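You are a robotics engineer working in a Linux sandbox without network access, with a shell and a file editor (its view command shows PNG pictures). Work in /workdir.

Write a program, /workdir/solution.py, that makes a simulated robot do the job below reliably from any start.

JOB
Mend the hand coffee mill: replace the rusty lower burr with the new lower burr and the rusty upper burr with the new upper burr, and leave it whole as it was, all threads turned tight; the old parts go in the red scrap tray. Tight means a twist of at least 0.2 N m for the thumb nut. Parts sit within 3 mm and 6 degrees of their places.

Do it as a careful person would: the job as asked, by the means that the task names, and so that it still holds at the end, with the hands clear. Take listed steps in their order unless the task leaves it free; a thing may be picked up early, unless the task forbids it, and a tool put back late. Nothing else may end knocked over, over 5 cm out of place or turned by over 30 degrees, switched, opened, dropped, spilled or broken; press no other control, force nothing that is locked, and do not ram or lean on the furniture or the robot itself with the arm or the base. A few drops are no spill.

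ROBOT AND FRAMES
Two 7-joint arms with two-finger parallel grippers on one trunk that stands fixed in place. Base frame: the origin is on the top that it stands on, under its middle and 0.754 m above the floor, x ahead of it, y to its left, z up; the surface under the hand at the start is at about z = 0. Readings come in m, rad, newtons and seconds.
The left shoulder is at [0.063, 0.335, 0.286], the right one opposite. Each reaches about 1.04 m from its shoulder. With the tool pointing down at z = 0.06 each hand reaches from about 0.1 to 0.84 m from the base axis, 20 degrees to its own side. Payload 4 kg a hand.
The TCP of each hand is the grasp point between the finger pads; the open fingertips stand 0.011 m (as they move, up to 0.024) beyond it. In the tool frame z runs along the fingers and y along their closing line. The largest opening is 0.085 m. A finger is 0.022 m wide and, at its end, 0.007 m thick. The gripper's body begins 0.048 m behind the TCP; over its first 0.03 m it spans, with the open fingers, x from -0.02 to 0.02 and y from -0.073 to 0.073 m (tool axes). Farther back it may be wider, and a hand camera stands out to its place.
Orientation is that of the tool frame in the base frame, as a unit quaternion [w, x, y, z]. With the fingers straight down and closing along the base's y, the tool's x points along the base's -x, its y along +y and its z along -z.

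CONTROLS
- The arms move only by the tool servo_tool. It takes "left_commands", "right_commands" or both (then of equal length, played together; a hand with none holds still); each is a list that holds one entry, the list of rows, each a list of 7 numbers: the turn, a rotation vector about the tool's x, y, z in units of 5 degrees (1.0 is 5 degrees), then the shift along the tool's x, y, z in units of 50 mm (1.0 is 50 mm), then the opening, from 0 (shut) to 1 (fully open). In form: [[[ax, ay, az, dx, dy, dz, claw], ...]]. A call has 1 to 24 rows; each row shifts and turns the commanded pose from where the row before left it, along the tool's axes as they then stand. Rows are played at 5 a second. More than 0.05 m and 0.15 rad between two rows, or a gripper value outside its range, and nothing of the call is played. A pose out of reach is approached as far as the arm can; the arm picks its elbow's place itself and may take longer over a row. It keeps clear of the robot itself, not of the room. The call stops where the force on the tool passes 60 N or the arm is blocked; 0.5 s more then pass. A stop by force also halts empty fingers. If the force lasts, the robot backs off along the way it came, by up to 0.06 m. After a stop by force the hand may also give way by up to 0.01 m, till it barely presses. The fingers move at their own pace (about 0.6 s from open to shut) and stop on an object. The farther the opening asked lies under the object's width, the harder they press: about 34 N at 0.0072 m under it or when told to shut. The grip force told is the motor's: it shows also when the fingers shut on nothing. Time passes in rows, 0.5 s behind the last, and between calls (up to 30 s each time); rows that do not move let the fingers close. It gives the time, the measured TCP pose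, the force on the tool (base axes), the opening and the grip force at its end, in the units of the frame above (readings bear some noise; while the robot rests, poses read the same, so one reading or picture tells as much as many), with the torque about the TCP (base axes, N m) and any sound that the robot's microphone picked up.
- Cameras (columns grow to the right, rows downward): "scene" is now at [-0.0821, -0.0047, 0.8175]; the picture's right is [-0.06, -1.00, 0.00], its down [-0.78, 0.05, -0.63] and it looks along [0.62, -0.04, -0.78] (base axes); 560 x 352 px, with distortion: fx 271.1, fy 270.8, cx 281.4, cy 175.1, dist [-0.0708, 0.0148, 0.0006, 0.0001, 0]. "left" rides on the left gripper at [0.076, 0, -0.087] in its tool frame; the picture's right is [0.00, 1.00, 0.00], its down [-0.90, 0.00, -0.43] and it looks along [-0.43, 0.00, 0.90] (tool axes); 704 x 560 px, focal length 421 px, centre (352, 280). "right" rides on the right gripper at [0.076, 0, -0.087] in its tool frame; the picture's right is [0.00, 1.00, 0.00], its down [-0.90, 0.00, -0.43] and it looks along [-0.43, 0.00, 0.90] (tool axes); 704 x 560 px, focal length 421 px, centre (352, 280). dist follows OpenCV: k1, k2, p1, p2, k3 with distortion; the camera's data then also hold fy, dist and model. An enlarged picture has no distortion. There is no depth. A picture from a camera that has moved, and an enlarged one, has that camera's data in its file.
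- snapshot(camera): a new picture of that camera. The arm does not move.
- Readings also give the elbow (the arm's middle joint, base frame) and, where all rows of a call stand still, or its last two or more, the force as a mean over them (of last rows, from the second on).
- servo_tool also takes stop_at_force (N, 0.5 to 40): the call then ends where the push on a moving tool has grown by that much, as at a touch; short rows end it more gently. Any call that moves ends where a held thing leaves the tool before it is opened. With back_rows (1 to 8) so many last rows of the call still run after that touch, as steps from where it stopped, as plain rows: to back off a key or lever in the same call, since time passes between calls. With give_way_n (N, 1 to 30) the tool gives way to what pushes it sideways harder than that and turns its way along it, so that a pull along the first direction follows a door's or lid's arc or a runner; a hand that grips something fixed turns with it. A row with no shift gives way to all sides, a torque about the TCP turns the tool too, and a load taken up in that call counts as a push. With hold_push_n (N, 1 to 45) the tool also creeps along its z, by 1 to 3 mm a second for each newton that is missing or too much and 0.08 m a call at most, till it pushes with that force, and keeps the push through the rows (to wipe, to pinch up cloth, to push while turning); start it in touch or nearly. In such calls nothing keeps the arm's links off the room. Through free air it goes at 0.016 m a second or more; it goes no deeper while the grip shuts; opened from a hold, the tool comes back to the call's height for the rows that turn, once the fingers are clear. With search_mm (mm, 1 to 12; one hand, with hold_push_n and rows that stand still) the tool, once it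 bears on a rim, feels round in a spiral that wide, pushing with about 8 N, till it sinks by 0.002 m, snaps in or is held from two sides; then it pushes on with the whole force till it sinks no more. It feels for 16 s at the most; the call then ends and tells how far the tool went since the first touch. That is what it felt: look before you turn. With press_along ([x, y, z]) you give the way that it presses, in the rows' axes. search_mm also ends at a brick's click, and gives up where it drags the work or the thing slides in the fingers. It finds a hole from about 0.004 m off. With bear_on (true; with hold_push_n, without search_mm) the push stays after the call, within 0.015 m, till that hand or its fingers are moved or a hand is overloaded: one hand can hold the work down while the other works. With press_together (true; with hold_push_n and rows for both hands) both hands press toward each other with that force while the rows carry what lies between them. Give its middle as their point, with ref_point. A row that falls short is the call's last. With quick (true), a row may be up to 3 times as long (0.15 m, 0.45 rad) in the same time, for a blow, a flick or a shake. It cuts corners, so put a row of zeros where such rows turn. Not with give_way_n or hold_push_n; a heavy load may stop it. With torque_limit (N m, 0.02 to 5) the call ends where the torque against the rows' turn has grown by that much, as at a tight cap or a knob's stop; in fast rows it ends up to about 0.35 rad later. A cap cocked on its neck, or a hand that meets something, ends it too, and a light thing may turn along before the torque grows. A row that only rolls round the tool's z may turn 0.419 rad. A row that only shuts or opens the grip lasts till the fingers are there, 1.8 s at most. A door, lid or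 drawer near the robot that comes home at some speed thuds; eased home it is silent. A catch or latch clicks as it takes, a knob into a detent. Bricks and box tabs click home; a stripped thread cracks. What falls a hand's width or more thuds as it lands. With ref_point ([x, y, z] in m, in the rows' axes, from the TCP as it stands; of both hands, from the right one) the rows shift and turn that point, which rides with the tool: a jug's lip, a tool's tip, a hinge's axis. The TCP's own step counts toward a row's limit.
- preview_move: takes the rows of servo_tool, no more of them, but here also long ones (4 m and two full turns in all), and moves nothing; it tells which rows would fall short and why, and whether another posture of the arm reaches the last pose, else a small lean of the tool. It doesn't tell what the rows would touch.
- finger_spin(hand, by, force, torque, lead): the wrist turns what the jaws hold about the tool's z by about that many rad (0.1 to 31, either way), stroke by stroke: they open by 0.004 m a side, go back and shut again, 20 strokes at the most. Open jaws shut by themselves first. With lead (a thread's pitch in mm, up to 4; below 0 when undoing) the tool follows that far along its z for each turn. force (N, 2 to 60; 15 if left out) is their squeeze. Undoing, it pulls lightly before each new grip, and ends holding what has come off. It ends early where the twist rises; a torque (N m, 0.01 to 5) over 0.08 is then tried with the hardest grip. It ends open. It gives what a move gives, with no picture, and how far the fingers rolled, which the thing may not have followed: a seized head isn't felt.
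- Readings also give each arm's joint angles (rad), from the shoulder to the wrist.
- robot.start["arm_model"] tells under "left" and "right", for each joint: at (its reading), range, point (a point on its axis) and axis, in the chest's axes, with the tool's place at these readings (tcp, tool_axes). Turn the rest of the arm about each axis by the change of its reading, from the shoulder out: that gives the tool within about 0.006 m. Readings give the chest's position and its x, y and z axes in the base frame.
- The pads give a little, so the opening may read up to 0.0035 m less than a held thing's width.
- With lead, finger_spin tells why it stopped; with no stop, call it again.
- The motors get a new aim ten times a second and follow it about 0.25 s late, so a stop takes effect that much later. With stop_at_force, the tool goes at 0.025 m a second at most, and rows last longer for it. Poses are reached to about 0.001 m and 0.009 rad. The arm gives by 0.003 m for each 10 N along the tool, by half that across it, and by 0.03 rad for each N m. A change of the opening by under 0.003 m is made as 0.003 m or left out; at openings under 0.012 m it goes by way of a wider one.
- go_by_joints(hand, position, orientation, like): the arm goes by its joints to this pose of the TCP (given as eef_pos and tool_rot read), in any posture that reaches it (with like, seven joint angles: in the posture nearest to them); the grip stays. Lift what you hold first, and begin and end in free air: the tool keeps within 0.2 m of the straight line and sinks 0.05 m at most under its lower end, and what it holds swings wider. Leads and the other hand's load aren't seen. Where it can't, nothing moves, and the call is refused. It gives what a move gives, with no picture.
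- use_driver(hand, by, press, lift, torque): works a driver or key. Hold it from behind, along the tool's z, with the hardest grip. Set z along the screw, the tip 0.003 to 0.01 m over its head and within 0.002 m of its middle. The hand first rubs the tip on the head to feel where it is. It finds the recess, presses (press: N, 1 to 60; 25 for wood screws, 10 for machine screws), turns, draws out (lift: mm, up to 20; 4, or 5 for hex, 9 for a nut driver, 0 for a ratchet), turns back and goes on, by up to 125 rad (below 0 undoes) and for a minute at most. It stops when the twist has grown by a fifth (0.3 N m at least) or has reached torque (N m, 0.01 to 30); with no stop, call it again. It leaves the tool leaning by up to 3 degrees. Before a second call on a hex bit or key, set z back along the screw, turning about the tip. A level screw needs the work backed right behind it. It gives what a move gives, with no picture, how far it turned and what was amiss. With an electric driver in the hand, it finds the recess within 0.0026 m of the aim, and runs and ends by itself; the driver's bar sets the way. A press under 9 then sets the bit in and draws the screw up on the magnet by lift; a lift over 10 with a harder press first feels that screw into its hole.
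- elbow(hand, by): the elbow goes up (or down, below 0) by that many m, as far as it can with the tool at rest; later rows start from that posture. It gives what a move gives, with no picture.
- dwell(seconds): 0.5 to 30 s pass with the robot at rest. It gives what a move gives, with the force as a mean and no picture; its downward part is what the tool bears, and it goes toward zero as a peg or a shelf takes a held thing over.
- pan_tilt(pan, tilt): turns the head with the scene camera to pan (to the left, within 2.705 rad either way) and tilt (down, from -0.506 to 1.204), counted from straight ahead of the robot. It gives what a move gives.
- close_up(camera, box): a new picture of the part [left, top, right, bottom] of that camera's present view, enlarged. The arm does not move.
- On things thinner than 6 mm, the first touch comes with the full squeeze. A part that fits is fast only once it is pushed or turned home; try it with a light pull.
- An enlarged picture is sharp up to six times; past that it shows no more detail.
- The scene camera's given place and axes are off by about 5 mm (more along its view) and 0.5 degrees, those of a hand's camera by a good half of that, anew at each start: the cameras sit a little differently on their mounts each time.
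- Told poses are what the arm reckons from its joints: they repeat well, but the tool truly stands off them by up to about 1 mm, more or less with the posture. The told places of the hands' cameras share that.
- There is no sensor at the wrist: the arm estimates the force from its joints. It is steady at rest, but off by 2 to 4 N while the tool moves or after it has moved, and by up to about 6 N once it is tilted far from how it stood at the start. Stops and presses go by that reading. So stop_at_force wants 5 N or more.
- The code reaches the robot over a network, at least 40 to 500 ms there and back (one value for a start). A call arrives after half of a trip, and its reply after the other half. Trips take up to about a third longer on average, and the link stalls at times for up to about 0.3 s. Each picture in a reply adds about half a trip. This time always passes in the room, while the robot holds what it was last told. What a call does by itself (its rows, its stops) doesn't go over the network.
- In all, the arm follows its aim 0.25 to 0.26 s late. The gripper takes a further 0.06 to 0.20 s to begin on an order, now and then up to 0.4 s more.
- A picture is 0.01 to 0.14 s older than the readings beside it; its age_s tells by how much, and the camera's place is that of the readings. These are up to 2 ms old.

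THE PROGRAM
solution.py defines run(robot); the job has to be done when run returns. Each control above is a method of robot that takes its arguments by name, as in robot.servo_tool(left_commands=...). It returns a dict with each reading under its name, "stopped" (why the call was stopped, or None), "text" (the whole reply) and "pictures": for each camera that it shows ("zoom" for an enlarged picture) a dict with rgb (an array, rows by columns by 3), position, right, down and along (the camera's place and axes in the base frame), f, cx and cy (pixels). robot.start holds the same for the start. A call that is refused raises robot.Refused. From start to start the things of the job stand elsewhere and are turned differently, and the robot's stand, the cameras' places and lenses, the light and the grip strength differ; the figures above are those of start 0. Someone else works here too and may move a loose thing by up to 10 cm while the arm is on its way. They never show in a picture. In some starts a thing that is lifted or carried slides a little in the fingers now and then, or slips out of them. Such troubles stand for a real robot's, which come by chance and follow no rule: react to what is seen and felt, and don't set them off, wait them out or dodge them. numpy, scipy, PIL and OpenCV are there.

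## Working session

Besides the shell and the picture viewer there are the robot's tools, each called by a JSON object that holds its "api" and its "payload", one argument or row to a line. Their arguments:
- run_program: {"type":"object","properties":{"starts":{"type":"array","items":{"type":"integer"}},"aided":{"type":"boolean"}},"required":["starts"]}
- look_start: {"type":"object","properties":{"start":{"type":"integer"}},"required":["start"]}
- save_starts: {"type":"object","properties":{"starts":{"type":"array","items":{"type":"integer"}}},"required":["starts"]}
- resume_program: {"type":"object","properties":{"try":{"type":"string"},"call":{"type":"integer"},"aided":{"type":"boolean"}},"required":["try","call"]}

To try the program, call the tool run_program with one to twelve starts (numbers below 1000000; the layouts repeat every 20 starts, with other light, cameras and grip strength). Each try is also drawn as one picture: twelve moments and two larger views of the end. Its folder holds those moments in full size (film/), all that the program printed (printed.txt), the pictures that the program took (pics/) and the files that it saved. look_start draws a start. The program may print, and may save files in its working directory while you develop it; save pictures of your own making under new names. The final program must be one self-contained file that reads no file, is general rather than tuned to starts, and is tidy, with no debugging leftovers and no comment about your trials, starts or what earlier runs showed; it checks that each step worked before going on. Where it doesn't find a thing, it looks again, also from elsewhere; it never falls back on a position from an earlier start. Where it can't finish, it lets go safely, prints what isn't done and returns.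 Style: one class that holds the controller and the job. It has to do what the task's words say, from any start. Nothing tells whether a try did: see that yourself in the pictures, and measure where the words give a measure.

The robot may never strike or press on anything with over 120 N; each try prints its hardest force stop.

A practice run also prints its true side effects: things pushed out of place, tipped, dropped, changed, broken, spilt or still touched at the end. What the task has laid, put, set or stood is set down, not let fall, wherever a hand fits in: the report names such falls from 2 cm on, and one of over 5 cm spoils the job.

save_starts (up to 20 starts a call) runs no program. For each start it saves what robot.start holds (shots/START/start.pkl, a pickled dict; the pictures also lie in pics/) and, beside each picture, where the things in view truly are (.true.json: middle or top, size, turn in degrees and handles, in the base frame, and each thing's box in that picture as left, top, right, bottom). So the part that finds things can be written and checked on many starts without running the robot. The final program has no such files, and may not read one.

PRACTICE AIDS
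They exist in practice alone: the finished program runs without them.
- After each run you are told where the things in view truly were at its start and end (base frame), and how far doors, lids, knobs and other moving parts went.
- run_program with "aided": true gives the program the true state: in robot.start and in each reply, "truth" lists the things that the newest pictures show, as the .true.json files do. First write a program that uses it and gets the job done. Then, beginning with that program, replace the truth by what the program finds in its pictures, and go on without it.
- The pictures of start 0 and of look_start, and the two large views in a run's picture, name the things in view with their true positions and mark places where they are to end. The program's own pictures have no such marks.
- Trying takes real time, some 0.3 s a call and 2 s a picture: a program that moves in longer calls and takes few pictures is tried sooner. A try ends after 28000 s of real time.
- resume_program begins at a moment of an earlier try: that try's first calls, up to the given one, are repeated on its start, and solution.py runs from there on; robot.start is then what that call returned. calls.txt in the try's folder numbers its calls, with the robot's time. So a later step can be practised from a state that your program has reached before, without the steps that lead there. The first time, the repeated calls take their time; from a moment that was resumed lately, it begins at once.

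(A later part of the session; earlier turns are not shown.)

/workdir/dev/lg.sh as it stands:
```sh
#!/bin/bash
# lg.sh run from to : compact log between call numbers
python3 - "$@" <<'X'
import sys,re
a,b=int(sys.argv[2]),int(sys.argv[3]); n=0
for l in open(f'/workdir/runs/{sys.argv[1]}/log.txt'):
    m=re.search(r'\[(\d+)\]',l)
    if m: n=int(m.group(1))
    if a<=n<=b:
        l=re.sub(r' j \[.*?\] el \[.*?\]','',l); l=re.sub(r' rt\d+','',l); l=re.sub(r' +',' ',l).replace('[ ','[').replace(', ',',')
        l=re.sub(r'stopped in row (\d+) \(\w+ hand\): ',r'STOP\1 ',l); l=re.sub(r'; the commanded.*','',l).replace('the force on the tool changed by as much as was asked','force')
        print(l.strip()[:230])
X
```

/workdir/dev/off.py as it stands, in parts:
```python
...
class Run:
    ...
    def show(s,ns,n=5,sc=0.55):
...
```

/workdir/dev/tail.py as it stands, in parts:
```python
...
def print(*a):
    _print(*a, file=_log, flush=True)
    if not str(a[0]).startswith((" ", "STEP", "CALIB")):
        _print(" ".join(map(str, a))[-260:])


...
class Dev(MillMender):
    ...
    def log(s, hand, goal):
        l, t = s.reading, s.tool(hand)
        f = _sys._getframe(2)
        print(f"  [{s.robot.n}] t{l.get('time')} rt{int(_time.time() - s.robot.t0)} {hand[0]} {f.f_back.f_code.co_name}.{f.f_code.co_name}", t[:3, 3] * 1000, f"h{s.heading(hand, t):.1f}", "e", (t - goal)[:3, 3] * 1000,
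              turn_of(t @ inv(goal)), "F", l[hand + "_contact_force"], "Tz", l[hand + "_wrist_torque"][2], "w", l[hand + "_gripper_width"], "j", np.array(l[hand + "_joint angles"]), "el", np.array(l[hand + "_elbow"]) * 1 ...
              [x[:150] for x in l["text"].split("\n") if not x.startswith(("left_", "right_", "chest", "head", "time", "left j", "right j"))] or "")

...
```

```bash
cd /workdir; dev/lg.sh 019_start58 68 92 | cut -c1-200; echo; grep -n -B6 "slipped" runs/019_start73/log.txt | sed -E 's/ rt[0-9]+//; s/ +/ /g; s/ el \[[^]]*\]//; s/ j \[[^]]*\]//' | cut -c1-220
```

```text
[68] t167.0 r stroke.roll [504.5 21.5 269.7] h-110.4 e [0.1 0. 1.1] [0.1 -0.2 -0.4] F [-1.0,0.7,-0.6] Tz -0.05 w 0.0419
[69] t168.6 r grip.fingers [504.6 21.7 269.4] h-110.0 e [0.2 0.2 0.8] [0.1 -0.1 -0. ] F [-0.2,0.4,-1.3] Tz -0.09 w 0.0277
[70] t173.9 r stroke.roll [504.8 21.1 270.8] h190.3 e [0.4 -0.4 1.1] [0. -0.1 0.3] F [-0.7,0.1,-2.7] Tz -0.1 w 0.0277
[71] t175.0 r stroke.fingers [504.8 21. 270.8] h190.0 e [0.4 -0.5 1.1] [0.1 -0.1 -0. ] F [-1.3,-0.6,-2.7] Tz -0.05 w 0.0419
[72] t180.7 r stroke.roll [504.3 21.3 270.7] h-110.2 e [-0.1 -0.2 1. ] [0.1 0.1 -0.2] F [-1.7,-0.4,-1.4] Tz 0.09 w 0.0419
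[73] t181.9 r grip.fingers [504.9 20.9 271.1] h-110.1 e [0.5 -0.6 1.4] [0.1 0.1 -0.1] F [0.2,-0.4,-1.5] Tz 0.09 w 0.0277
[74] t187.3 r stroke.roll [504.4 21.1 272.5] h190.2 e [0. -0.4 1.8] [0. -0.2 0.2] F [-1.0,0.5,-1.7] Tz 0.02 w 0.0277
[75] t188.7 r unscrew.feel [504.6 21.3 279. ] h190.0 e [0.2 -0.2 2.3] [0.1 -0.2 -0. ] F [-1.0,-0.8,-2.2] Tz -0.09 w 0.0277
[76] t189.8 r lift.feel [504.1 21.8 285.2] h190.0 e [-0.3 0.3 2. ] [0. -0.2 -0. ] F [-0.8,0.9,-0.9] Tz -0.01 w 0.0277
[77] t191.0 r travel.move [504.5 21.3 312. ] h190.0 e [0.1 -0.2 2. ] [0.1 -0.2 -0. ] F [-3.5,-0.6,-2.1] Tz -0.03 w 0.0277
[78] t193.7 r put.travel [467. -2.5 306.5] h161.1 e [62.6 106.1 -3.5] [-0.2 -0.1 91.1] F [0.2,2.6,0.1] Tz 0.14 w 0.0 ['stopped (right hand): the held thing left the tool
Mishap: the thumb nut slipped out of the fingers.
[79] t194.7 r back_off.fingers [466.8 -2.2 306.5] h161.2 e [-0.2 0.3 0. ] [-0. 0. 0.1] F [0.1,2.5,0.2] Tz 0.15 w 0.0099
[80] t197.0 r back_off.feel [466.6 -1.6 346.2] h161.2 e [-0.4 0.9 -0.3] [-0. 0. 0.1] F [-1.0,0.4,-2.4] Tz -0.11 w 0.0099
[83] t204.4 r look_at.travel [459.7 -29.8 409.7] h69.9 e [0.1 -0.5 0.1] [0.2 0.2 -0.1] F [-1.1,2.0,-0.3] Tz -0.05 w 0.0099
[85] t206.6 r look_at.travel [546.4 59.4 375.6] h70.1 e [0.2 0.1 0. ] [-0.1 -0.1 0.1] F [-2.2,0.9,0.3] Tz -0.08 w 0.0099
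[87] t211.1 r look_at.travel [484.1 -111.1 312.1] h70.0 e [-0.1 -0.3 0.1] [0.2 0.2 0. ] F [-1.1,1.2,-2.0] Tz -0.19 w 0.0099
LIES [86] thumb nut False 0 [467.1 -2.5 12. ] lean 0.0 yaw 161.1 [(0.67,90,-22)] cpu 1 TRUE [0.492,0.015,0.19] [0.173,0.207] yaw 113.0 tilt 90
[89] t218.6 r look_at.travel [231.4 124.7 376.1] h70.2 e [0.6 0.1 0.5] [0. 0.3 0.2] F [-1.0,1.0,0.0] Tz -0.05 w 0.0099
[92] t227.2 r look_at.travel [68.1 30.3 311.9] h35.1 e [-0.3 0.2 -0.1] [-0.1 0. 0.1] F [-1.2,0.4,1.7] Tz -0.21 w 0.0099
LIES [90] thumb nut True 90 [245.2 153.1 13.7] lean 0.9 yaw -14.4 [(0.53,90,-163),(0.34,180,0),(0.44,0,0)] cpu 3 TRUE [0.492,0.015,0.19] [0.173,0.207] yaw 113.0 tilt 90

250- [73] t178.3 r grip.fingers [555.5 -29.3 270.9] h-110.2 e [ 0.6 -0. 1.2] [-0. -0.2 -0.2] F [1.2, -2.0, 1.0] Tz -0.05 w 0.0275 
251- [74] t183.6 r stroke.roll [555.2 -29.7 272.2] h190.0 e [ 0.3 -0.4 1.5] [ 0.1 0. -0. ] F [-0.1, -0.6, -1.5] Tz -0.06 w 0.0275 
252- [75] t184.9 r unscrew.feel [554.8 -29.3 278.3] h189.8 e [-0.1 -0. 1.6] [ 0.1 0. -0.2] F [-0.4, -1.5, 0.0] Tz -0.01 w 0.0275 
253- [76] t185.9 r lift.feel [554.7 -29.2 285.8] h189.8 e [-0.2 0.1 1.9] [ 0.1 0. -0.2] F [-0.9, -2.8, 0.0] Tz 0.01 w 0.0275 
254- [77] t187.0 r travel.move [555.2 -30.2 311.9] h189.8 e [ 0.3 -0.9 1.9] [ 0.1 0. -0.2] F [1.0, -1.3, 0.7] Tz -0.04 w 0.0275 
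255- [78] t187.7 r put.travel [555.1 -29.9 312. ] h189.8 e [100.1 129.4 2. ] [ 0.1 -0.1 119.8] F [0.6, -1.2, 1.0] Tz -0.04 w 0.0 ['stopped (right hand): the held thing left the tool; the commanded pose is now the measure
256:Mishap: the thumb nut slipped out of the fingers.
--
265- [87] t207.5 r grip.fingers [555.4 -29.5 270.6] h-110.0 e [ 0.4 -0.2 0.1] [-0. -0.2 0. ] F [1.6, -3.5, 1.6] Tz 0.01 w 0.0275 
266- [88] t212.7 r stroke.roll [555.3 -29.8 271.8] h189.2 e [ 0.3 -0.5 0.3] [-0.1 -0.2 -0.8] F [-2.2, -2.5, 0.1] Tz -0.57 w 0.0275 
267- [89] t214.1 r unscrew.feel [555.4 -29.3 278. ] h190.1 e [ 0.4 -0. 0.5] [0.1 0.1 0.1] F [0.0, -1.4, 1.8] Tz -0.07 w 0.0275 
268- [90] t215.1 r lift.feel [555.3 -29.6 285.1] h190.0 e [ 0.3 -0.3 0.1] [-0. 0.1 -0. ] F [0.7, -2.3, -0.9] Tz 0.01 w 0.0275 
269- [91] t216.2 r travel.move [554.4 -29.2 311. ] h190.1 e [-0.6 0.1 1. ] [-0. 0.1 0.1] F [1.4, -0.7, 2.3] Tz -0.08 w 0.0282 
270- [92] t216.8 r put.travel [554.5 -29.2 311. ] h190.1 e [ 99.5 130.1 1. ] [ 0.1 0.1 120.1] F [1.3, -0.8, 2.2] Tz -0.08 w 0.0 ['stopped (right hand): the held thing left the tool; the commanded pose is now the measured
271:Mishap: the thumb nut slipped out of the fingers.
```

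```bash
cd /workdir; python3 - <<'X'
import re,glob
for f in sorted(glob.glob('runs/01[2-9]_*/log.txt')):
    L=open(f).read().split('\n')
    for i,l in enumerate(L):
        if 'slipped out' in l:
            prev=[x for x in L[max(0,i-8):i] if x.startswith('  [')]
            s=[]
            for x in prev[-3:]:
                m=re.match(r'  \[(\d+)\] t([\d.]+) rt\d+ (\w) (\S+) (\[.*?\]).* w ([\d.]+)',x)
                if m: s.append(f"{m.group(1)} t{m.group(2)} {m.group(4)} {re.sub(' +',' ',m.group(5))}")
            print(f.split('/')[1], l.replace('Mishap: the ','').replace(' slipped out of the fingers',''), '|', ' > '.join(s))
X
```

```text
013_start16 new lower burr. | 201 t465.5 close_in.feel [ 566.6 -346.6 26. ] > 202 t467.4 grip.fingers [ 566.7 -346.7 26.1] > 203 t469.0 lift.feel [ 566.7 -346.6 47.6]
013_start16 thumb nut. | 320 t710.4 grip.fingers [385.2 -87.9 39.4] > 321 t712.5 lift.feel [385.7 -88. 69. ] > 322 t714.6 travel.move [385.1 -88. 250.7]
013_start2 housing. | 247 t491.4 close_in.feel [475.9 256. 87.9] > 248 t493.2 grip.fingers [475.9 256.1 88. ] > 249 t495.2 lift.feel [475.8 255.7 118.3]
013_start3 hopper. | 269 t516.0 grip.fingers [431.9 140.3 77.3] > 270 t517.7 lift.feel [432.4 140.3 107.6] > 271 t519.0 travel.move [432.8 140.4 201.9]
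013_start3 crank. | 306 t580.9 grip.fingers [ 434.8 -289.1 37.4] > 307 t582.6 lift.feel [ 435.4 -288.7 67.7] > 308 t584.8 travel.move [ 434.8 -288.8 297. ]
013_start6 hopper. | 264 t522.7 grip.fingers [432.2 139. 76.6] > 265 t524.4 lift.feel [431.9 138.7 107.9] > 266 t525.4 travel.move [431.9 139.7 151.6]
013_start6 hopper. | 272 t530.8 travel.move [419.8 137.9 121.9] > 273 t534.6 close_in.feel [420.3 137.6 77.2] > 274 t535.8 grip.fingers [420.3 137.7 77.1]
013_start9 new lower burr. | 200 t408.8 grip.fingers [ 616.4 -230.9 35.8] > 201 t410.6 lift.feel [ 616.5 -230.5 65.3] > 202 t412.5 travel.move [ 615.8 -230.5 221.6]
015_start24 housing. | 518 t1136.7 grip.fingers [425.8 300. 51.7] > 519 t1138.5 lift.feel [425.9 299.8 81.8] > 520 t1142.1 travel.move [425.5 299.5 184.2]
015_start24 ABUSE FAILED the new lower burr | 544 t1188.9 lift.feel [ 456.4 -253. 64.3] > 545 t1191.3 travel.move [ 456.1 -252.8 310.3] > 550 t1205.5 abuse.travel [ 432.4 -255.2 311.4]
016_start22 new upper burr. | 391 t842.0 lift.feel [ 622.7 -309.1 75.1] > 392 t845.8 travel.move [ 622.2 -309.1 310.4] > 394 t850.7 put.travel [ 620.4 -316.6 310.9]
016_start25 ABUSE FAILED the crank | 211 t442.9 grip.fingers [ 454.1 -288.7 37.8] > 212 t444.6 lift.feel [ 454.5 -288.2 68. ] > 213 t447.1 travel.move [ 453.8 -288.6 276.4]
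016_start25 hopper. | 283 t609.0 close_in.feel [491.7 116.5 73.6] > 284 t610.1 grip.fingers [491.5 116.5 73.5] > 285 t612.1 lift.feel [491.7 116.8 104.1]
016_start33 ABUSE FAILED the new upper burr | 402 t904.6 grip.fingers [ 597.7 -294.1 41.2] > 403 t906.5 lift.feel [ 597.5 -293.7 70.8] > 404 t910.7 travel.move [ 597. -294. 309.7]
017_start3 housing. | 142 t287.4 close_in.feel [555.3 -24.3 181.3] > 143 t289.1 grip.fingers [555.3 -24.3 181.3] > 144 t294.4 lift.feel [556.5 -23.2 295.2]
017_start4 crank. | 99 t216.0 lower.feel [ 385. -259.4 43.2] > 100 t217.8 lift.feel [ 384.6 -259.3 69.8] > 101 t220.6 travel.move [ 384.4 -259.2 257.4]
017_start4 hopper. | 293 t583.5 grip.fingers [383.4 190.4 77.5] > 294 t585.2 lift.feel [382.6 190.2 106.9] > 295 t586.5 travel.move [382.8 190.9 217.9]
017_start4 thumb nut. | 352 t696.5 grip.fingers [ 403.1 -111.2 39.1] > 353 t698.5 lift.feel [ 403.3 -111. 69.2] > 354 t699.8 travel.move [ 403.5 -111.5 183. ]
017_start58 thumb nut. | 592 t1164.9 look_at.travel [ 422.4 -122.1 409.4] > 598 t1176.0 look_at.travel [ 502.5 -448.2 409.9] > 600 t1178.1 travel.move [ 502.1 -258.3 409.5]
017_start6 crank. | 308 t591.6 grip.fingers [ 434.8 -268.6 37.6] > 309 t593.5 lift.feel [ 435.3 -269.2 68.2] > 310 t595.3 travel.move [ 435. -269.4 222.9]
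018_start60 ABUSE FAILED the crank | 235 t625.0 lift.feel [ 384.7 -237.5 68.3] > 236 t627.0 lift.feel [ 384.7 -237.5 68.1] > 237 t629.1 travel.move [ 384.5 -236.8 195.8]
018_start74 ABUSE FAILED the crank | 250 t654.5 look_at.travel [ 395.7 -296.9 375.5] > 252 t658.7 look_at.travel [ 333.5 -467.5 311.2] > 255 t681.6 look_at.travel [ 416.9 -150.3 394.4]
019_start58 thumb nut. | 76 t189.8 lift.feel [504.1 21.8 285.2] > 77 t191.0 travel.move [504.5 21.3 312. ] > 78 t193.7 put.travel [467. -2.5 306.5]
019_start65 new upper burr. | 226 t533.8 close_in.feel [ 594.1 -305.8 35.1] > 227 t535.8 grip.fingers [ 594.1 -305.8 35.3] > 228 t538.0 lift.feel [ 594.2 -305.5 64.9]
019_start69 new upper burr. | 260 t528.3 close_in.feel [ 593.2 -306.4 35.6] > 261 t530.0 grip.fingers [ 593.1 -306.5 35.7] > 262 t531.6 lift.feel [ 593.5 -306.2 58.1]
019_start69 hopper. | 321 t635.3 grip.fingers [432.5 119.9 77. ] > 322 t637.1 lift.feel [432.6 120.1 106.5] > 323 t638.5 travel.move [432.6 120.2 223.8]
019_start71 housing. | 248 t507.1 close_in.feel [474.6 256.4 87.7] > 249 t508.9 grip.fingers [473.6 256.4 87.5] > 250 t510.6 lift.feel [474.1 256.3 118.3]
019_start71 crank. | 309 t617.2 close_in.feel [ 475.4 -290.2 38.8] > 310 t618.4 grip.fingers [ 475.5 -290.2 38.9] > 311 t620.4 lift.feel [ 475.1 -289.5 69.1]
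019_start72 new upper burr. | 255 t579.5 grip.fingers [ 543.3 -255.9 34.8] > 256 t581.6 lift.feel [ 543.7 -255.8 64.9] > 257 t583.3 travel.move [ 543.3 -256. 193.7]
019_start73 thumb nut. | 76 t185.9 lift.feel [554.7 -29.2 285.8] > 77 t187.0 travel.move [555.2 -30.2 311.9] > 78 t187.7 put.travel [555.1 -29.9 312. ]
019_start73 thumb nut. | 90 t215.1 lift.feel [555.3 -29.6 285.1] > 91 t216.2 travel.move [554.4 -29.2 311. ] > 92 t216.8 put.travel [554.5 -29.2 311. ]
019_start76 new upper burr. | 232 t531.6 grip.fingers [ 542.8 -254.6 35.5] > 233 t533.5 lift.feel [ 543. -254.5 65.6] > 234 t535.4 travel.move [ 542.1 -254.4 228.4]
019_start76 hopper. | 290 t646.0 close_in.feel [382.3 169.1 77.2] > 291 t647.1 grip.fingers [382.1 169.3 77.1] > 292 t649.2 lift.feel [382. 169.3 107.2]
```

```bash
cd /workdir/dev; python3 - <<'X'
from off import *
r=Run('019_start58')
print(sorted(r.file))
r.show([84,86,88,90,93,97],n=3,sc=0.8)
X
```

```text
[9, 10, 12, 16, 19, 22, 26, 27, 31, 34, 37, 40, 42, 45, 46, 47, 48, 49, 52, 84, 86, 88, 90, 93, 97, 99, 102, 113, 115, 118, 130, 132, 135, 146, 148, 151, 160, 162, 165, 178, 180, 184, 186, 190, 192]
```

View /tmp/a.png

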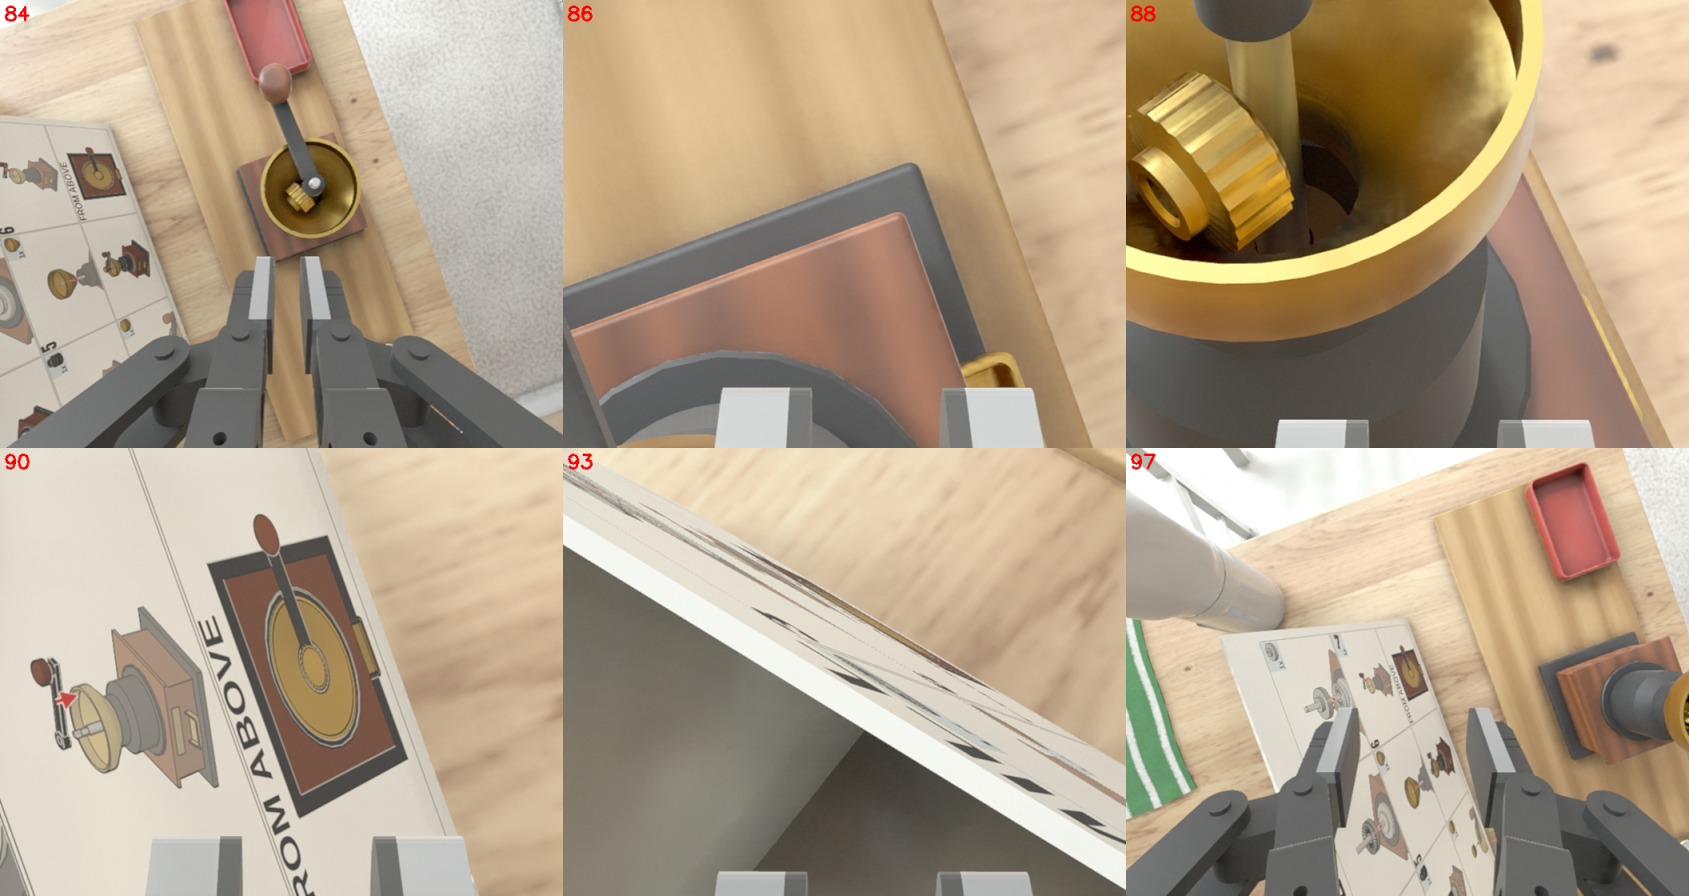

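```bash
cd /workdir; for s in 69 73; do echo == $s; grep -n "^STEP" runs/019_start$s/log.txt | tail -8 | cut -c1-70; done; dev/lg.sh 019_start69 292 316 | cut -c1-190
```

```text
== 69
430:STEP bring ('right', 'new lower burr', 'mill') call 232 cpu 29
453:STEP bring ('right', 'new upper burr', 'mill') call 255 cpu 29
489:STEP bring ('left', 'housing', 'mill') call 292 cpu 37
512:STEP bring ('left', 'hopper', 'mill') call 314 cpu 38
600:STEP bring ('right', 'crank', 'mill') call 396 cpu 62
644:STEP bring ('right', 'thumb nut', 'mill') call 423 cpu 63
684:STEP fasten ('right',) call 443 cpu 65
717:STEP withdraw () call 476 cpu 67
== 73
412:STEP bring ('right', 'new lower burr', 'mill') call 228 cpu 22
437:STEP bring ('right', 'new upper burr', 'mill') call 252 cpu 23
458:STEP bring ('left', 'housing', 'mill') call 272 cpu 23
480:STEP bring ('left', 'hopper', 'mill') call 293 cpu 24
519:STEP bring ('right', 'crank', 'mill') call 313 cpu 26
559:STEP bring ('right', 'thumb nut', 'mill') call 336 cpu 27
597:STEP fasten ('right',) call 354 cpu 28
630:STEP withdraw () call 386 cpu 30
FIT [292] new upper burr sup 0.73 col 1.00 teeth 0.0028 [556. -30.4 129.5] lean 0.0 yaw 70.0 moved [-0.1 0.4 0.5] TRUE [0.555,-0.03,0.14] [0.129,0.151] yaw 87.0 tilt 0
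MISFIT new upper burr 0.08 axis [556. -30.7 12. ] lean 0.0 yaw -0.3
STEP bring ('left','housing','mill') call 292 cpu 37
[293] t589.8 r stand_by.travel [450. -370.5 360.2] h59.9 e [0. -0.5 0.2] [0.1 0. -0.1] F [-0.1,0.4,2.6] Tz -0.09 w 0.0752
[294] t592.3 l find.travel [475.9 255.4 309.9] h-90.0 e [0. -0.7 -0.1] [-0.1 -0.1 0. ] F [0.4,0.1,-1.4] Tz -0.04 w 0.0745
[295] t593.8 l travel.move [475.5 256. 147.4] h-90.0 e [-0.4 -0.1 -0.2] [-0.2 -0. -0. ] F [0.1,1.2,-0.9] Tz 0.17 w 0.0749
FIT [296] housing sup 0.87 col 0.88 [475.6 249.5 11.2] lean 0.1 yaw -89.9 moved [-0.4 -0.1 -0.8] TRUE [0.476,0.25,0.047] [0.012,0.082] yaw 90.0 tilt 0
[297] t594.9 l travel.move [474.9 255.5 132.6] h-90.0 e [-0.6 -0.4 -0.1] [-0.1 -0.1 -0. ] F [0.1,0.1,1.0] Tz 0.05 w 0.0745
[298] t598.7 l close_in.feel [475.4 255.4 88.1] h-89.8 e [-0.1 -0.5 0.4] [-0.1 -0.1 0.2] F [1.5,0.9,1.1] Tz 0.17 w 0.0745
[299] t600.3 l grip.fingers [475.7 255.2 88.2] h-89.9 e [0.2 -0.7 0.5] [-0.1 0. 0.1] F [1.3,-0.3,-1.2] Tz 0.16 w 0.054
[300] t602.3 l lift.feel [475.1 255.2 119. ] h-89.9 e [-0.4 -0.7 0.5] [-0.1 0. 0.1] F [-0.1,0.4,-5.6] Tz 0.06 w 0.054
[301] t604.7 l travel.move [475.7 255.2 351.2] h-89.8 e [0.2 -0.7 -0.3] [-0. 0. 0.2] F [-0.3,-1.8,-4.6] Tz -0.02 w 0.054
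[302] t606.4 l travel.move [556.4 114. 352. ] h-89.8 e [0.4 -1.1 -0.3] [-0. -0.1 0.2] F [0.9,-0.6,-4.4] Tz -0.04 w 0.054
[303] t607.2 l travel.move [556.5 114.1 351.4] h-90.0 e [0.5 -1. -0.1] [0.1 -0.1 0. ] F [2.4,-0.1,-4.6] Tz -0.19 w 0.054
FIT [304] base sup 0.62 col 0.67 [557.3 -31.3 11.6] lean 0.0 yaw -0.3 moved [1.2 -0.7 -0.4] TRUE [0.558,-0.03,0.131] [0.012,0.25] yaw 90.0 tilt 0
FIT [305] housing sup 0.86 col 0.89 [556. 108. 274.6] lean 0.3 yaw -90.0 moved [-0.6 -0.5 0.2] TRUE [0.556,0.108,0.31] [0.275,0.345] yaw 90.0 tilt 0
[306] t609.1 l travel.move [557.5 -25.4 351.3] h-89.9 e [0.2 -0.7 -0.6] [-0.1 -0.2 0.1] F [1.1,1.0,-4.4] Tz 0.01 w 0.054
[307] t609.9 l travel.move [557.2 -25.4 340. ] h-90.0 e [-0.1 -0.7 -0.8] [-0.1 -0.2 -0. ] F [0.7,-0.6,-4.0] Tz 0.02 w 0.054
[309] t617.1 l thread_on.feel [556.7 -24.9 196. ] h-90.0 e [-0.6 -0.2 0.4] [0. -0.2 -0. ] F [1.9,-2.0,-4.1] Tz 0.08 w 0.054
[310] t617.9 l thread_on.move [556.7 -25.1 195.3] h-90.0 e [-0.9 -0.7 0.7] [0. -0.2 -0. ] F [0.6,-1.8,-4.7] Tz 0.22 w 0.054
[311] t621.2 l lower.feel [556.4 -25.7 180.7] h-90.1 e [-1.2 -1.3 3.6] [-0.2 -0.2 -0.1] F [0.2,-1.4,-3.6] Tz 0.12 w 0.054 ["STOP12 force
[312] t622.4 l let_go.fingers [556.4 -25.8 180.8] h-90.1 e [-1.2 -1.4 0.1] [-0.2 -0.2 -0.1] F [0.0,-1.0,-1.7] Tz 0.03 w 0.0764
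[313] t623.7 l travel.move [555.5 -26.3 310.5] h-90.0 e [-0.8 -2. 0.5] [-0. -0. 0.] F [0.9,-1.0,-0.8] Tz -0.12 w 0.0764
FIT [314] housing sup 0.81 col 0.75 [556.3 -31.8 103.4] lean 0.1 yaw -90.1 moved [0.1 -1. -0.6] TRUE [0.556,-0.031,0.139] [0.104,0.174] yaw 90.0 tilt 0
MISFIT housing 0.34 axis [556.3 -30.8 12. ] lean 0.0 yaw -0.3
STEP bring ('left','hopper','mill') call 314 cpu 38
[316] t627.8 l find.travel [433.1 120.5 310.2] h-90.0 e [0.2 0.3 0.2] [0.1 -0. 0. ] F [-0.5,-0.3,-2.1] Tz 0.04 w 0.0764
```

```bash
cd /workdir; dev/lg.sh 019_start69 376 480 | grep -v -E "sup 0.[1-5]|stroke|grip.fing" | cut -c1-190 | head -90
```

```text
[376] t779.7 l find.travel [445.8 97.1 309.6] h-60.0 e [0.6 0.2 -0.4] [-0. 0.3 -0. ] F [1.4,-0.8,-2.1] Tz -0.04 w 0.0129
[377] t781.1 l travel.move [445.3 96.5 136.6] h-60.0 e [0.1 -0.4 -1.1] [0.2 0.1 -0. ] F [-0.3,-0.3,-0.1] Tz 0.12 w 0.016
FIT [378] hopper sup 0.90 col 0.55 [479.8 119. 12.5] lean 0.1 yaw -0.0 moved [-3. 1.2 0.5] TRUE [0.48,0.119,0.039] [0.012,0.066] yaw 14.0 tilt 0
[379] t782.2 l travel.move [442.8 98.1 122.7] h-60.0 e [0.2 0.5 0.3] [0.1 0.1 -0. ] F [0.1,0.5,1.0] Tz 0.02 w 0.016
[380] t786.0 l close_in.feel [442.4 97.8 76.9] h-60.0 e [-0.2 0.2 -0.5] [0.1 0.1 -0. ] F [0.2,-1.7,0.1] Tz 0.11 w 0.016
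[382] t789.0 l lift.feel [442.5 98.1 107.1] h-60.0 e [-0.1 0.5 0.1] [-0. 0.1 -0. ] F [0.6,-2.7,-3.8] Tz -0.14 w 0.0015
[383] t791.1 l travel.move [442.7 98.1 339.9] h-60.0 e [0.1 0.5 0.4] [-0. 0.1 -0. ] F [-0.7,-0.6,-2.1] Tz -0.08 w 0.0015
[384] t793.4 l find.travel [513.5 8.6 339.4] h-90.0 e [-0. -0.2 -0.1] [0. -0.2 -0. ] F [0.8,1.1,-3.1] Tz 0.08 w 0.0015
FIT [385] housing sup 0.85 col 0.43 [557.4 -32. 104. ] lean 0.3 yaw -90.1 moved [1.1 -0.2 0. ] TRUE [0.556,-0.031,0.139] [0.104,0.174] yaw 90.0 tilt 0
FIT [386] hopper sup 0.93 col 0.76 [555.3 8.9 274.8] lean 0.4 yaw -90.0 moved [-1.2 0.4 -0. ] TRUE [0.556,0.009,0.301] [0.274,0.328] yaw -15.0 tilt 0
[387] t794.8 l travel.move [515.6 -31.9 339.1] h-89.8 e [0.1 0.2 -0.6] [0.3 -0.1 0.2] F [-1.1,-3.0,-2.8] Tz -0.04 w 0.0015
[388] t795.6 l travel.move [515.2 -31.8 329.2] h-89.8 e [-0.3 0.3 0.4] [0.2 -0.2 0.2] F [-0.1,-0.6,-2.5] Tz 0.0 w 0.0015
[389] t799.7 l thread_on.feel [514.8 -32.2 242.5] h-89.8 e [-0.7 -0.1 0.2] [0.3 -0.1 0.2] F [-0.4,-2.7,-0.6] Tz -0.03 w 0.0015
[390] t800.5 l thread_on.move [515.9 -32.2 240.8] h-89.8 e [-0.1 0.2 -0.5] [0.1 -0.1 0.2] F [-0.7,-0.5,0.1] Tz -0.07 w 0.0015
[391] t802.5 l lower.feel [515. -32.3 236.5] h-89.8 e [-1. 0.1 10.3] [0.2 -0. 0.2] F [-3.6,-1.0,-0.3] Tz -0.07 w 0.0015 ["STOP7 force
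FIT [392] hopper sup 0.94 col 0.70 [556.7 -31. 171.7] lean 0.2 yaw -89.8 moved [0.3 0.3 0. ] TRUE [0.557,-0.031,0.198] [0.17,0.226] yaw -15.0 tilt 1
[393] t804.8 l lower.feel [515. -32. 229.6] h-89.8 e [-1. 0.4 3.8] [0. -0.2 0.2] F [-4.3,-1.3,3.4] Tz -0.01 w 0.0015
[394] t806.7 l let_go.fingers [514.9 -31.9 229.7] h-89.8 e [-0.1 0.1 0.1] [0.1 0.1 0. ] F [-0.3,-2.9,0.2] Tz -0.09 w 0.0129
[395] t807.7 l travel.move [514. -30.3 306.5] h-89.8 e [0.5 0.5 -3.5] [0. 0.2 0.2] F [-1.7,-2.1,-2.5] Tz 0.0 w 0.016
FIT [396] hopper sup 0.91 col 0.77 [557.4 -31.3 164.9] lean 0.1 yaw -89.8 moved [1.1 -0.5 0.9] TRUE [0.557,-0.031,0.191] [0.164,0.218] yaw -15.0 tilt 0
MISFIT hopper 0.4 axis [556.3 -30.8 12. ] lean 0.0 yaw -0.3
STEP bring ('right','crank','mill') call 396 cpu 62
[397] t809.3 l travel.move [515.1 -31. 309.4] h-89.8 e [1.1 -0.7 -0.6] [0.1 0.1 -0. ] F [-0.9,-1.6,-0.8] Tz 0.01 w 0.016
[398] t813.2 l stand_by.travel [449.8 370.1 359.8] h-59.8 e [-0.2 0.1 -0.2] [0. 0.1 0.2] F [1.6,0.0,-0.2] Tz 0.11 w 0.016
[402] t825.6 r find.travel [475.7 -289.5 310.6] h-90.3 e [0. 0. 0.6] [0. -0.2 0. ] F [0.8,-1.1,-0.3] Tz 0.0 w 0.0752
[403] t827.2 r travel.move [475.1 -290. 97.2] h-90.3 e [-0.6 -0.5 -0.5] [0. 0.2 0. ] F [-0.9,0.2,1.0] Tz -0.17 w 0.0365
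FIT [404] crank sup 0.82 col 1.00 [475.5 -310.5 11.2] lean 0.0 yaw -90.4 moved [-0. 0. -0.8] TRUE [0.476,-0.266,0.033] [0.009,0.057] yaw 89.0 tilt 2
[405] t828.2 r travel.move [476. -289.7 82.3] h-90.3 e [0.4 -0.2 -0.4] [0. -0. 0.] F [0.0,-0.5,1.1] Tz -0.05 w 0.0365
[406] t832.0 r close_in.feel [475.9 -289.6 37.3] h-90.3 e [0.3 -0.1 -0.4] [0. -0. 0.] F [-0.1,-1.4,1.0] Tz 0.07 w 0.0365
[408] t835.1 r lift.feel [475.4 -289.7 68. ] h-90.3 e [-0.2 -0.2 -0.5] [0. -0. 0.] F [-0.3,-1.8,0.5] Tz -0.07 w 0.0141
[409] t837.6 r travel.move [475.5 -289.9 309.4] h-90.3 e [-0.1 -0.4 -0.6] [0. -0. 0.] F [0.8,-0.7,1.0] Tz 0.0 w 0.0141
[410] t840.2 r travel.move [556.6 -11. 308.8] h-90.6 e [0.1 -0.2 -1.2] [-0.2 0. -0.1] F [-0.5,-0.3,-0.6] Tz -0.01 w 0.0141
FIT [411] hopper sup 0.79 col 0.97 [557.5 -31.3 164.1] lean 0.0 yaw -89.8 moved [0.1 -0. 0.1] TRUE [0.557,-0.031,0.191] [0.164,0.218] yaw -15.0 tilt 0
FIT [411] hopper sup 0.68 col 1.00 [557. -6.7 172.5] lean 34.5 yaw -89.8 moved [-0.3 12.8 -1.8] TRUE [0.557,-0.031,0.191] [0.164,0.218] yaw -15.0 tilt 0
FIT [412] crank sup 0.62 col 1.00 [557.4 -30.3 281.7] lean 1.2 yaw -90.6 moved [1.1 0.8 -0.1] TRUE [0.557,0.013,0.303] [0.278,0.329] yaw 89.0 tilt 4
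[413] t842.2 r travel.move [555.4 -12.6 291. ] h-90.6 e [-0.6 0. -0.9] [0. -0.1 -0.1] F [0.6,-0.1,-0.7] Tz -0.05 w 0.0141
[414] t843.1 r thread_on.feel [555.6 -12.6 282.7] h-90.5 e [-0.4 0. -1. ] [-0.2 -0.1 0. ] F [0.7,-1.0,0.5] Tz -0.04 w 0.0141
[415] t843.9 r thread_on.move [556.7 -12.8 282.6] h-90.6 e [0.4 -0.2 -0.1] [-0.2 -0.1 -0.1] F [0.1,-0.7,1.1] Tz -0.02 w 0.0141
[416] t846.1 r lower.feel [555.8 -12.7 276. ] h-90.6 e [-0.5 -0.1 27.1] [-0.2 -0.1 -0.1] F [-1.1,-0.3,2.2] Tz -0.09 w 0.0141 ["STOP8 force
FIT [417] crank sup 0.64 col 1.00 [556.3 -30.9 248. ] lean 1.1 yaw -90.6 moved [0.2 0.1 -0.2] TRUE [0.556,0.012,0.271] [0.247,0.295] yaw 89.0 tilt 2
[418] t847.8 r lower.feel [555.8 -12.7 276. ] h-90.6 e [-0.5 -0.1 27. ] [-0.2 -0.1 -0.1] F [-1.1,-0.7,2.5] Tz -0.09 w 0.0141 ["STOP5 force
[419] t853.1 r put.thread_on [555.8 -11.1 249.9] h-90.7 e [-0.5 1.5 -26.1] [0.6 -0.3 -0.2] F [0.4,-0.1,0.8] Tz -0.08 w 0.0141 ['the right tool went since the first touch: [0.0,0.0017,-0.0261
[420] t853.9 r lower.feel [555.8 -11.1 249.9] h-90.7 e [0. 0. 0.6] [-0.1 0.1 0. ] F [0.6,-0.2,0.8] Tz -0.09 w 0.0141
[421] t855.1 r let_go.fingers [555.8 -10.8 248.8] h-90.7 e [0. 0.3 -0.5] [-0.1 0.1 0. ] F [0.6,-0.3,0.0] Tz -0.08 w 0.0361
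[422] t856.1 r travel.move [556.7 -9.6 309.3] h-90.6 e [0.1 0.2 -1.2] [-0.1 0.1 0.1] F [0.1,0.0,-0.1] Tz -0.02 w 0.0361
FIT [423] crank sup 0.75 col 0.94 [555.4 -31. 224.5] lean 0.0 yaw -90.9 moved [-0.9 -0.2 0.5] TRUE [0.556,0.014,0.245] [0.221,0.268] yaw 89.0 tilt 2
MISFIT crank 0.06 axis [555.6 -30.9 12. ] lean 0.0 yaw -0.3
STEP bring ('right','thumb nut','mill') call 423 cpu 63
[424] t865.8 r find.travel [455.5 -161. 310.5] h69.9 e [0.5 -0.3 0.5] [0.2 -0. -0.1] F [1.0,-0.5,-0.8] Tz -0.07 w 0.0361
[425] t867.4 r travel.move [455. -160.6 99.5] h69.9 e [-0. 0.1 0.2] [0.1 0.1 -0.1] F [0.6,-0.4,1.1] Tz 0.04 w 0.0422
FIT [426] thumb nut sup 0.82 col 1.00 [455.2 -160.8 11.8] lean 0.0 yaw 70.0 moved [0.1 -0.1 -0.2] TRUE [0.455,-0.16,0.021] [0.012,0.03] yaw 31.0 tilt 0
[427] t868.6 r travel.move [454.9 -161.1 84.4] h69.8 e [-0.3 -0.3 0.1] [0.2 -0. -0.2] F [0.9,-1.0,1.7] Tz 0.03 w 0.0422
[428] t872.4 r close_in.feel [455.3 -160.6 39.6] h69.8 e [0.1 0.2 0.3] [0.2 -0. -0.2] F [1.6,-0.8,1.2] Tz -0.04 w 0.0422
[430] t875.3 r lift.feel [455.6 -160.7 69.9] h69.8 e [0.4 0.1 0.4] [0.2 -0. -0.2] F [0.3,-1.1,0.6] Tz -0.08 w 0.0277
[431] t877.9 r travel.move [454.8 -161.3 310.7] h69.9 e [-0.4 -0.5 0.7] [0.2 -0. -0.1] F [0.0,-0.7,0.6] Tz -0.15 w 0.0277
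[432] t879.7 r travel.move [555.2 -30.2 309.1] h69.9 e [-0.5 0.5 -0.9] [0.1 0.1 -0.1] F [-1.1,0.4,0.6] Tz 0.05 w 0.0277
FIT [433] hopper sup 0.77 col 0.88 [557.4 -31.2 164.4] lean 0.1 yaw -89.8 moved [0.7 0.2 0.4] TRUE [0.557,-0.031,0.191] [0.164,0.218] yaw -15.0 tilt 0
FIT [434] thumb nut sup 0.77 col 1.00 [554.5 -31.2 281.6] lean 0.8 yaw 69.9 moved [-0.6 -0.9 0.3] TRUE [0.555,-0.031,0.291] [0.282,0.3] yaw 31.0 tilt 0
[435] t881.5 r travel.move [555.9 -29.5 291.9] h69.9 e [-0.4 0. 0.4] [0.2 -0.1 -0.1] F [0.1,0.7,0.2] Tz -0.01 w 0.0277
[436] t882.5 r thread_on.feel [556.2 -29.4 282.1] h69.8 e [-0.1 0.1 0.1] [0.1 -0.1 -0.2] F [1.0,-0.8,-2.3] Tz 0.01 w 0.0277
[437] t883.2 r thread_on.move [556.2 -29.4 281.2] h69.8 e [-0.3 0.3 0.2] [0.2 -0.1 -0.2] F [0.7,-0.1,-1.9] Tz 0.02 w 0.0277
[438] t885.1 r lower.feel [555.8 -30. 275. ] h69.8 e [-0.7 -0.3 7.7] [0.1 -0.1 -0.2] F [0.2,-1.7,0.3] Tz -0.02 w 0.0277 ["STOP6 force
FIT [439] thumb nut sup 0.77 col 1.00 [555.3 -30.4 247.4] lean 0.5 yaw 69.8 moved [0.2 1. -0.1] TRUE [0.556,-0.03,0.257] [0.247,0.266] yaw 31.0 tilt 1
[440] t886.8 r lower.feel [555.1 -30.2 270.3] h69.9 e [-1.4 -0.5 2.7] [0.2 0. -0.1] F [-2.6,-2.2,3.6] Tz -0.04 w 0.0277
[441] t888.2 r let_go.fingers [555.2 -30.2 270.2] h69.9 e [0.1 0. -0.1] [0. 0.2 -0. ] F [0.2,-1.8,0.9] Tz -0.04 w 0.0414
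[442] t889.2 r travel.move [557.2 -30.6 329.1] h69.9 e [1.6 0.3 -1.4] [-0.3 0.1 -0.1] F [0.8,-1.2,-0.4] Tz -0.09 w 0.0414
FIT [443] thumb nut sup 0.83 col 1.00 [555. -30.4 243. ] lean 0.0 yaw 69.9 moved [-0.6 0.5 0. ] TRUE [0.555,-0.03,0.252] [0.243,0.261] yaw 31.0 tilt 0
MISFIT thumb nut 0.05 axis [555.1 -30.5 12. ] lean 0.0 yaw -0.3
STEP fasten ('right',) call 443 cpu 65
[444] t890.1 r travel.move [556. -29.4 328.6] h69.9 e [1. 1. -1.9] [-0.4 -0. -0.1] F [0.4,-0.6,0.5] Tz -0.13 w 0.0414
FIT [445] thumb nut sup 0.83 col 1.00 [555.2 -30.4 243.1] lean 0.0 yaw 69.9 moved [0.2 0. 0.1] TRUE [0.555,-0.03,0.252] [0.243,0.261] yaw 31.0 tilt 0
MISFIT thumb nut 0.01 axis [555.2 -30.4 12. ] lean 0.0 yaw -0.3
[446] t891.2 r travel.move [556.6 -30.3 313.5] h69.9 e [1.4 0.1 -2. ] [-0.4 -0. -0.1] F [0.2,-1.6,1.9] Tz -0.05 w 0.0414
[447] t895.0 r close_in.feel [556.4 -29.9 268.5] h69.9 e [1.2 0.5 -2. ] [-0.4 -0. -0.1] F [0.7,-1.8,1.1] Tz -0.08 w 0.0414
TWIST 0.3 True ['fingers rolled: 0.017','stopped: the twist at the wrist rose to the torque asked for'] gap 0.12 [76.0,88.0]
TWIST 0.4 True ['fingers rolled: 0.017','stopped: the twist at the wrist rose to the torque asked for'] gap 0.12 [71.0,88.0]
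[472] t980.0 r travel.move [556.3 -30.4 310.5] h-21.4 e [-0.3 -0.1 0.5] [-0. -0. 0.] F [0.9,0.0,1.6] Tz -0.08 w 0.041
[475] t987.4 r measure_crank.travel [547.3 -59.5 374. ] h69.8 e [-0.1 0.1 0.4] [-0.2 0.1 -0.2] F [0.7,1.0,0.5] Tz -0.06 w 0.041
TURNED board [556.6 -30.4 224. ] lean 0.0 yaw -90.6 [(0.68,-91),(0.67,-92),(0.63,-92),(0.39,-180),(0.37,87)]
MISFIT hopper 0.62 axis [555.2 -30.4 12. ] lean 0.0 yaw -0.3
MISFIT crank 0.01 axis [555.2 -30.4 12. ] lean 0.0 yaw -0.3
STEP withdraw () call 476 cpu 67
[477] t991.7 r stand_by.travel [449.7 -370.2 360.7] h60.2 e [-0.3 -0.2 0.7] [-0.2 0. 0.2] F [0.6,1.1,0.7] Tz -0.13 w 0.041
The mill is mended.
```

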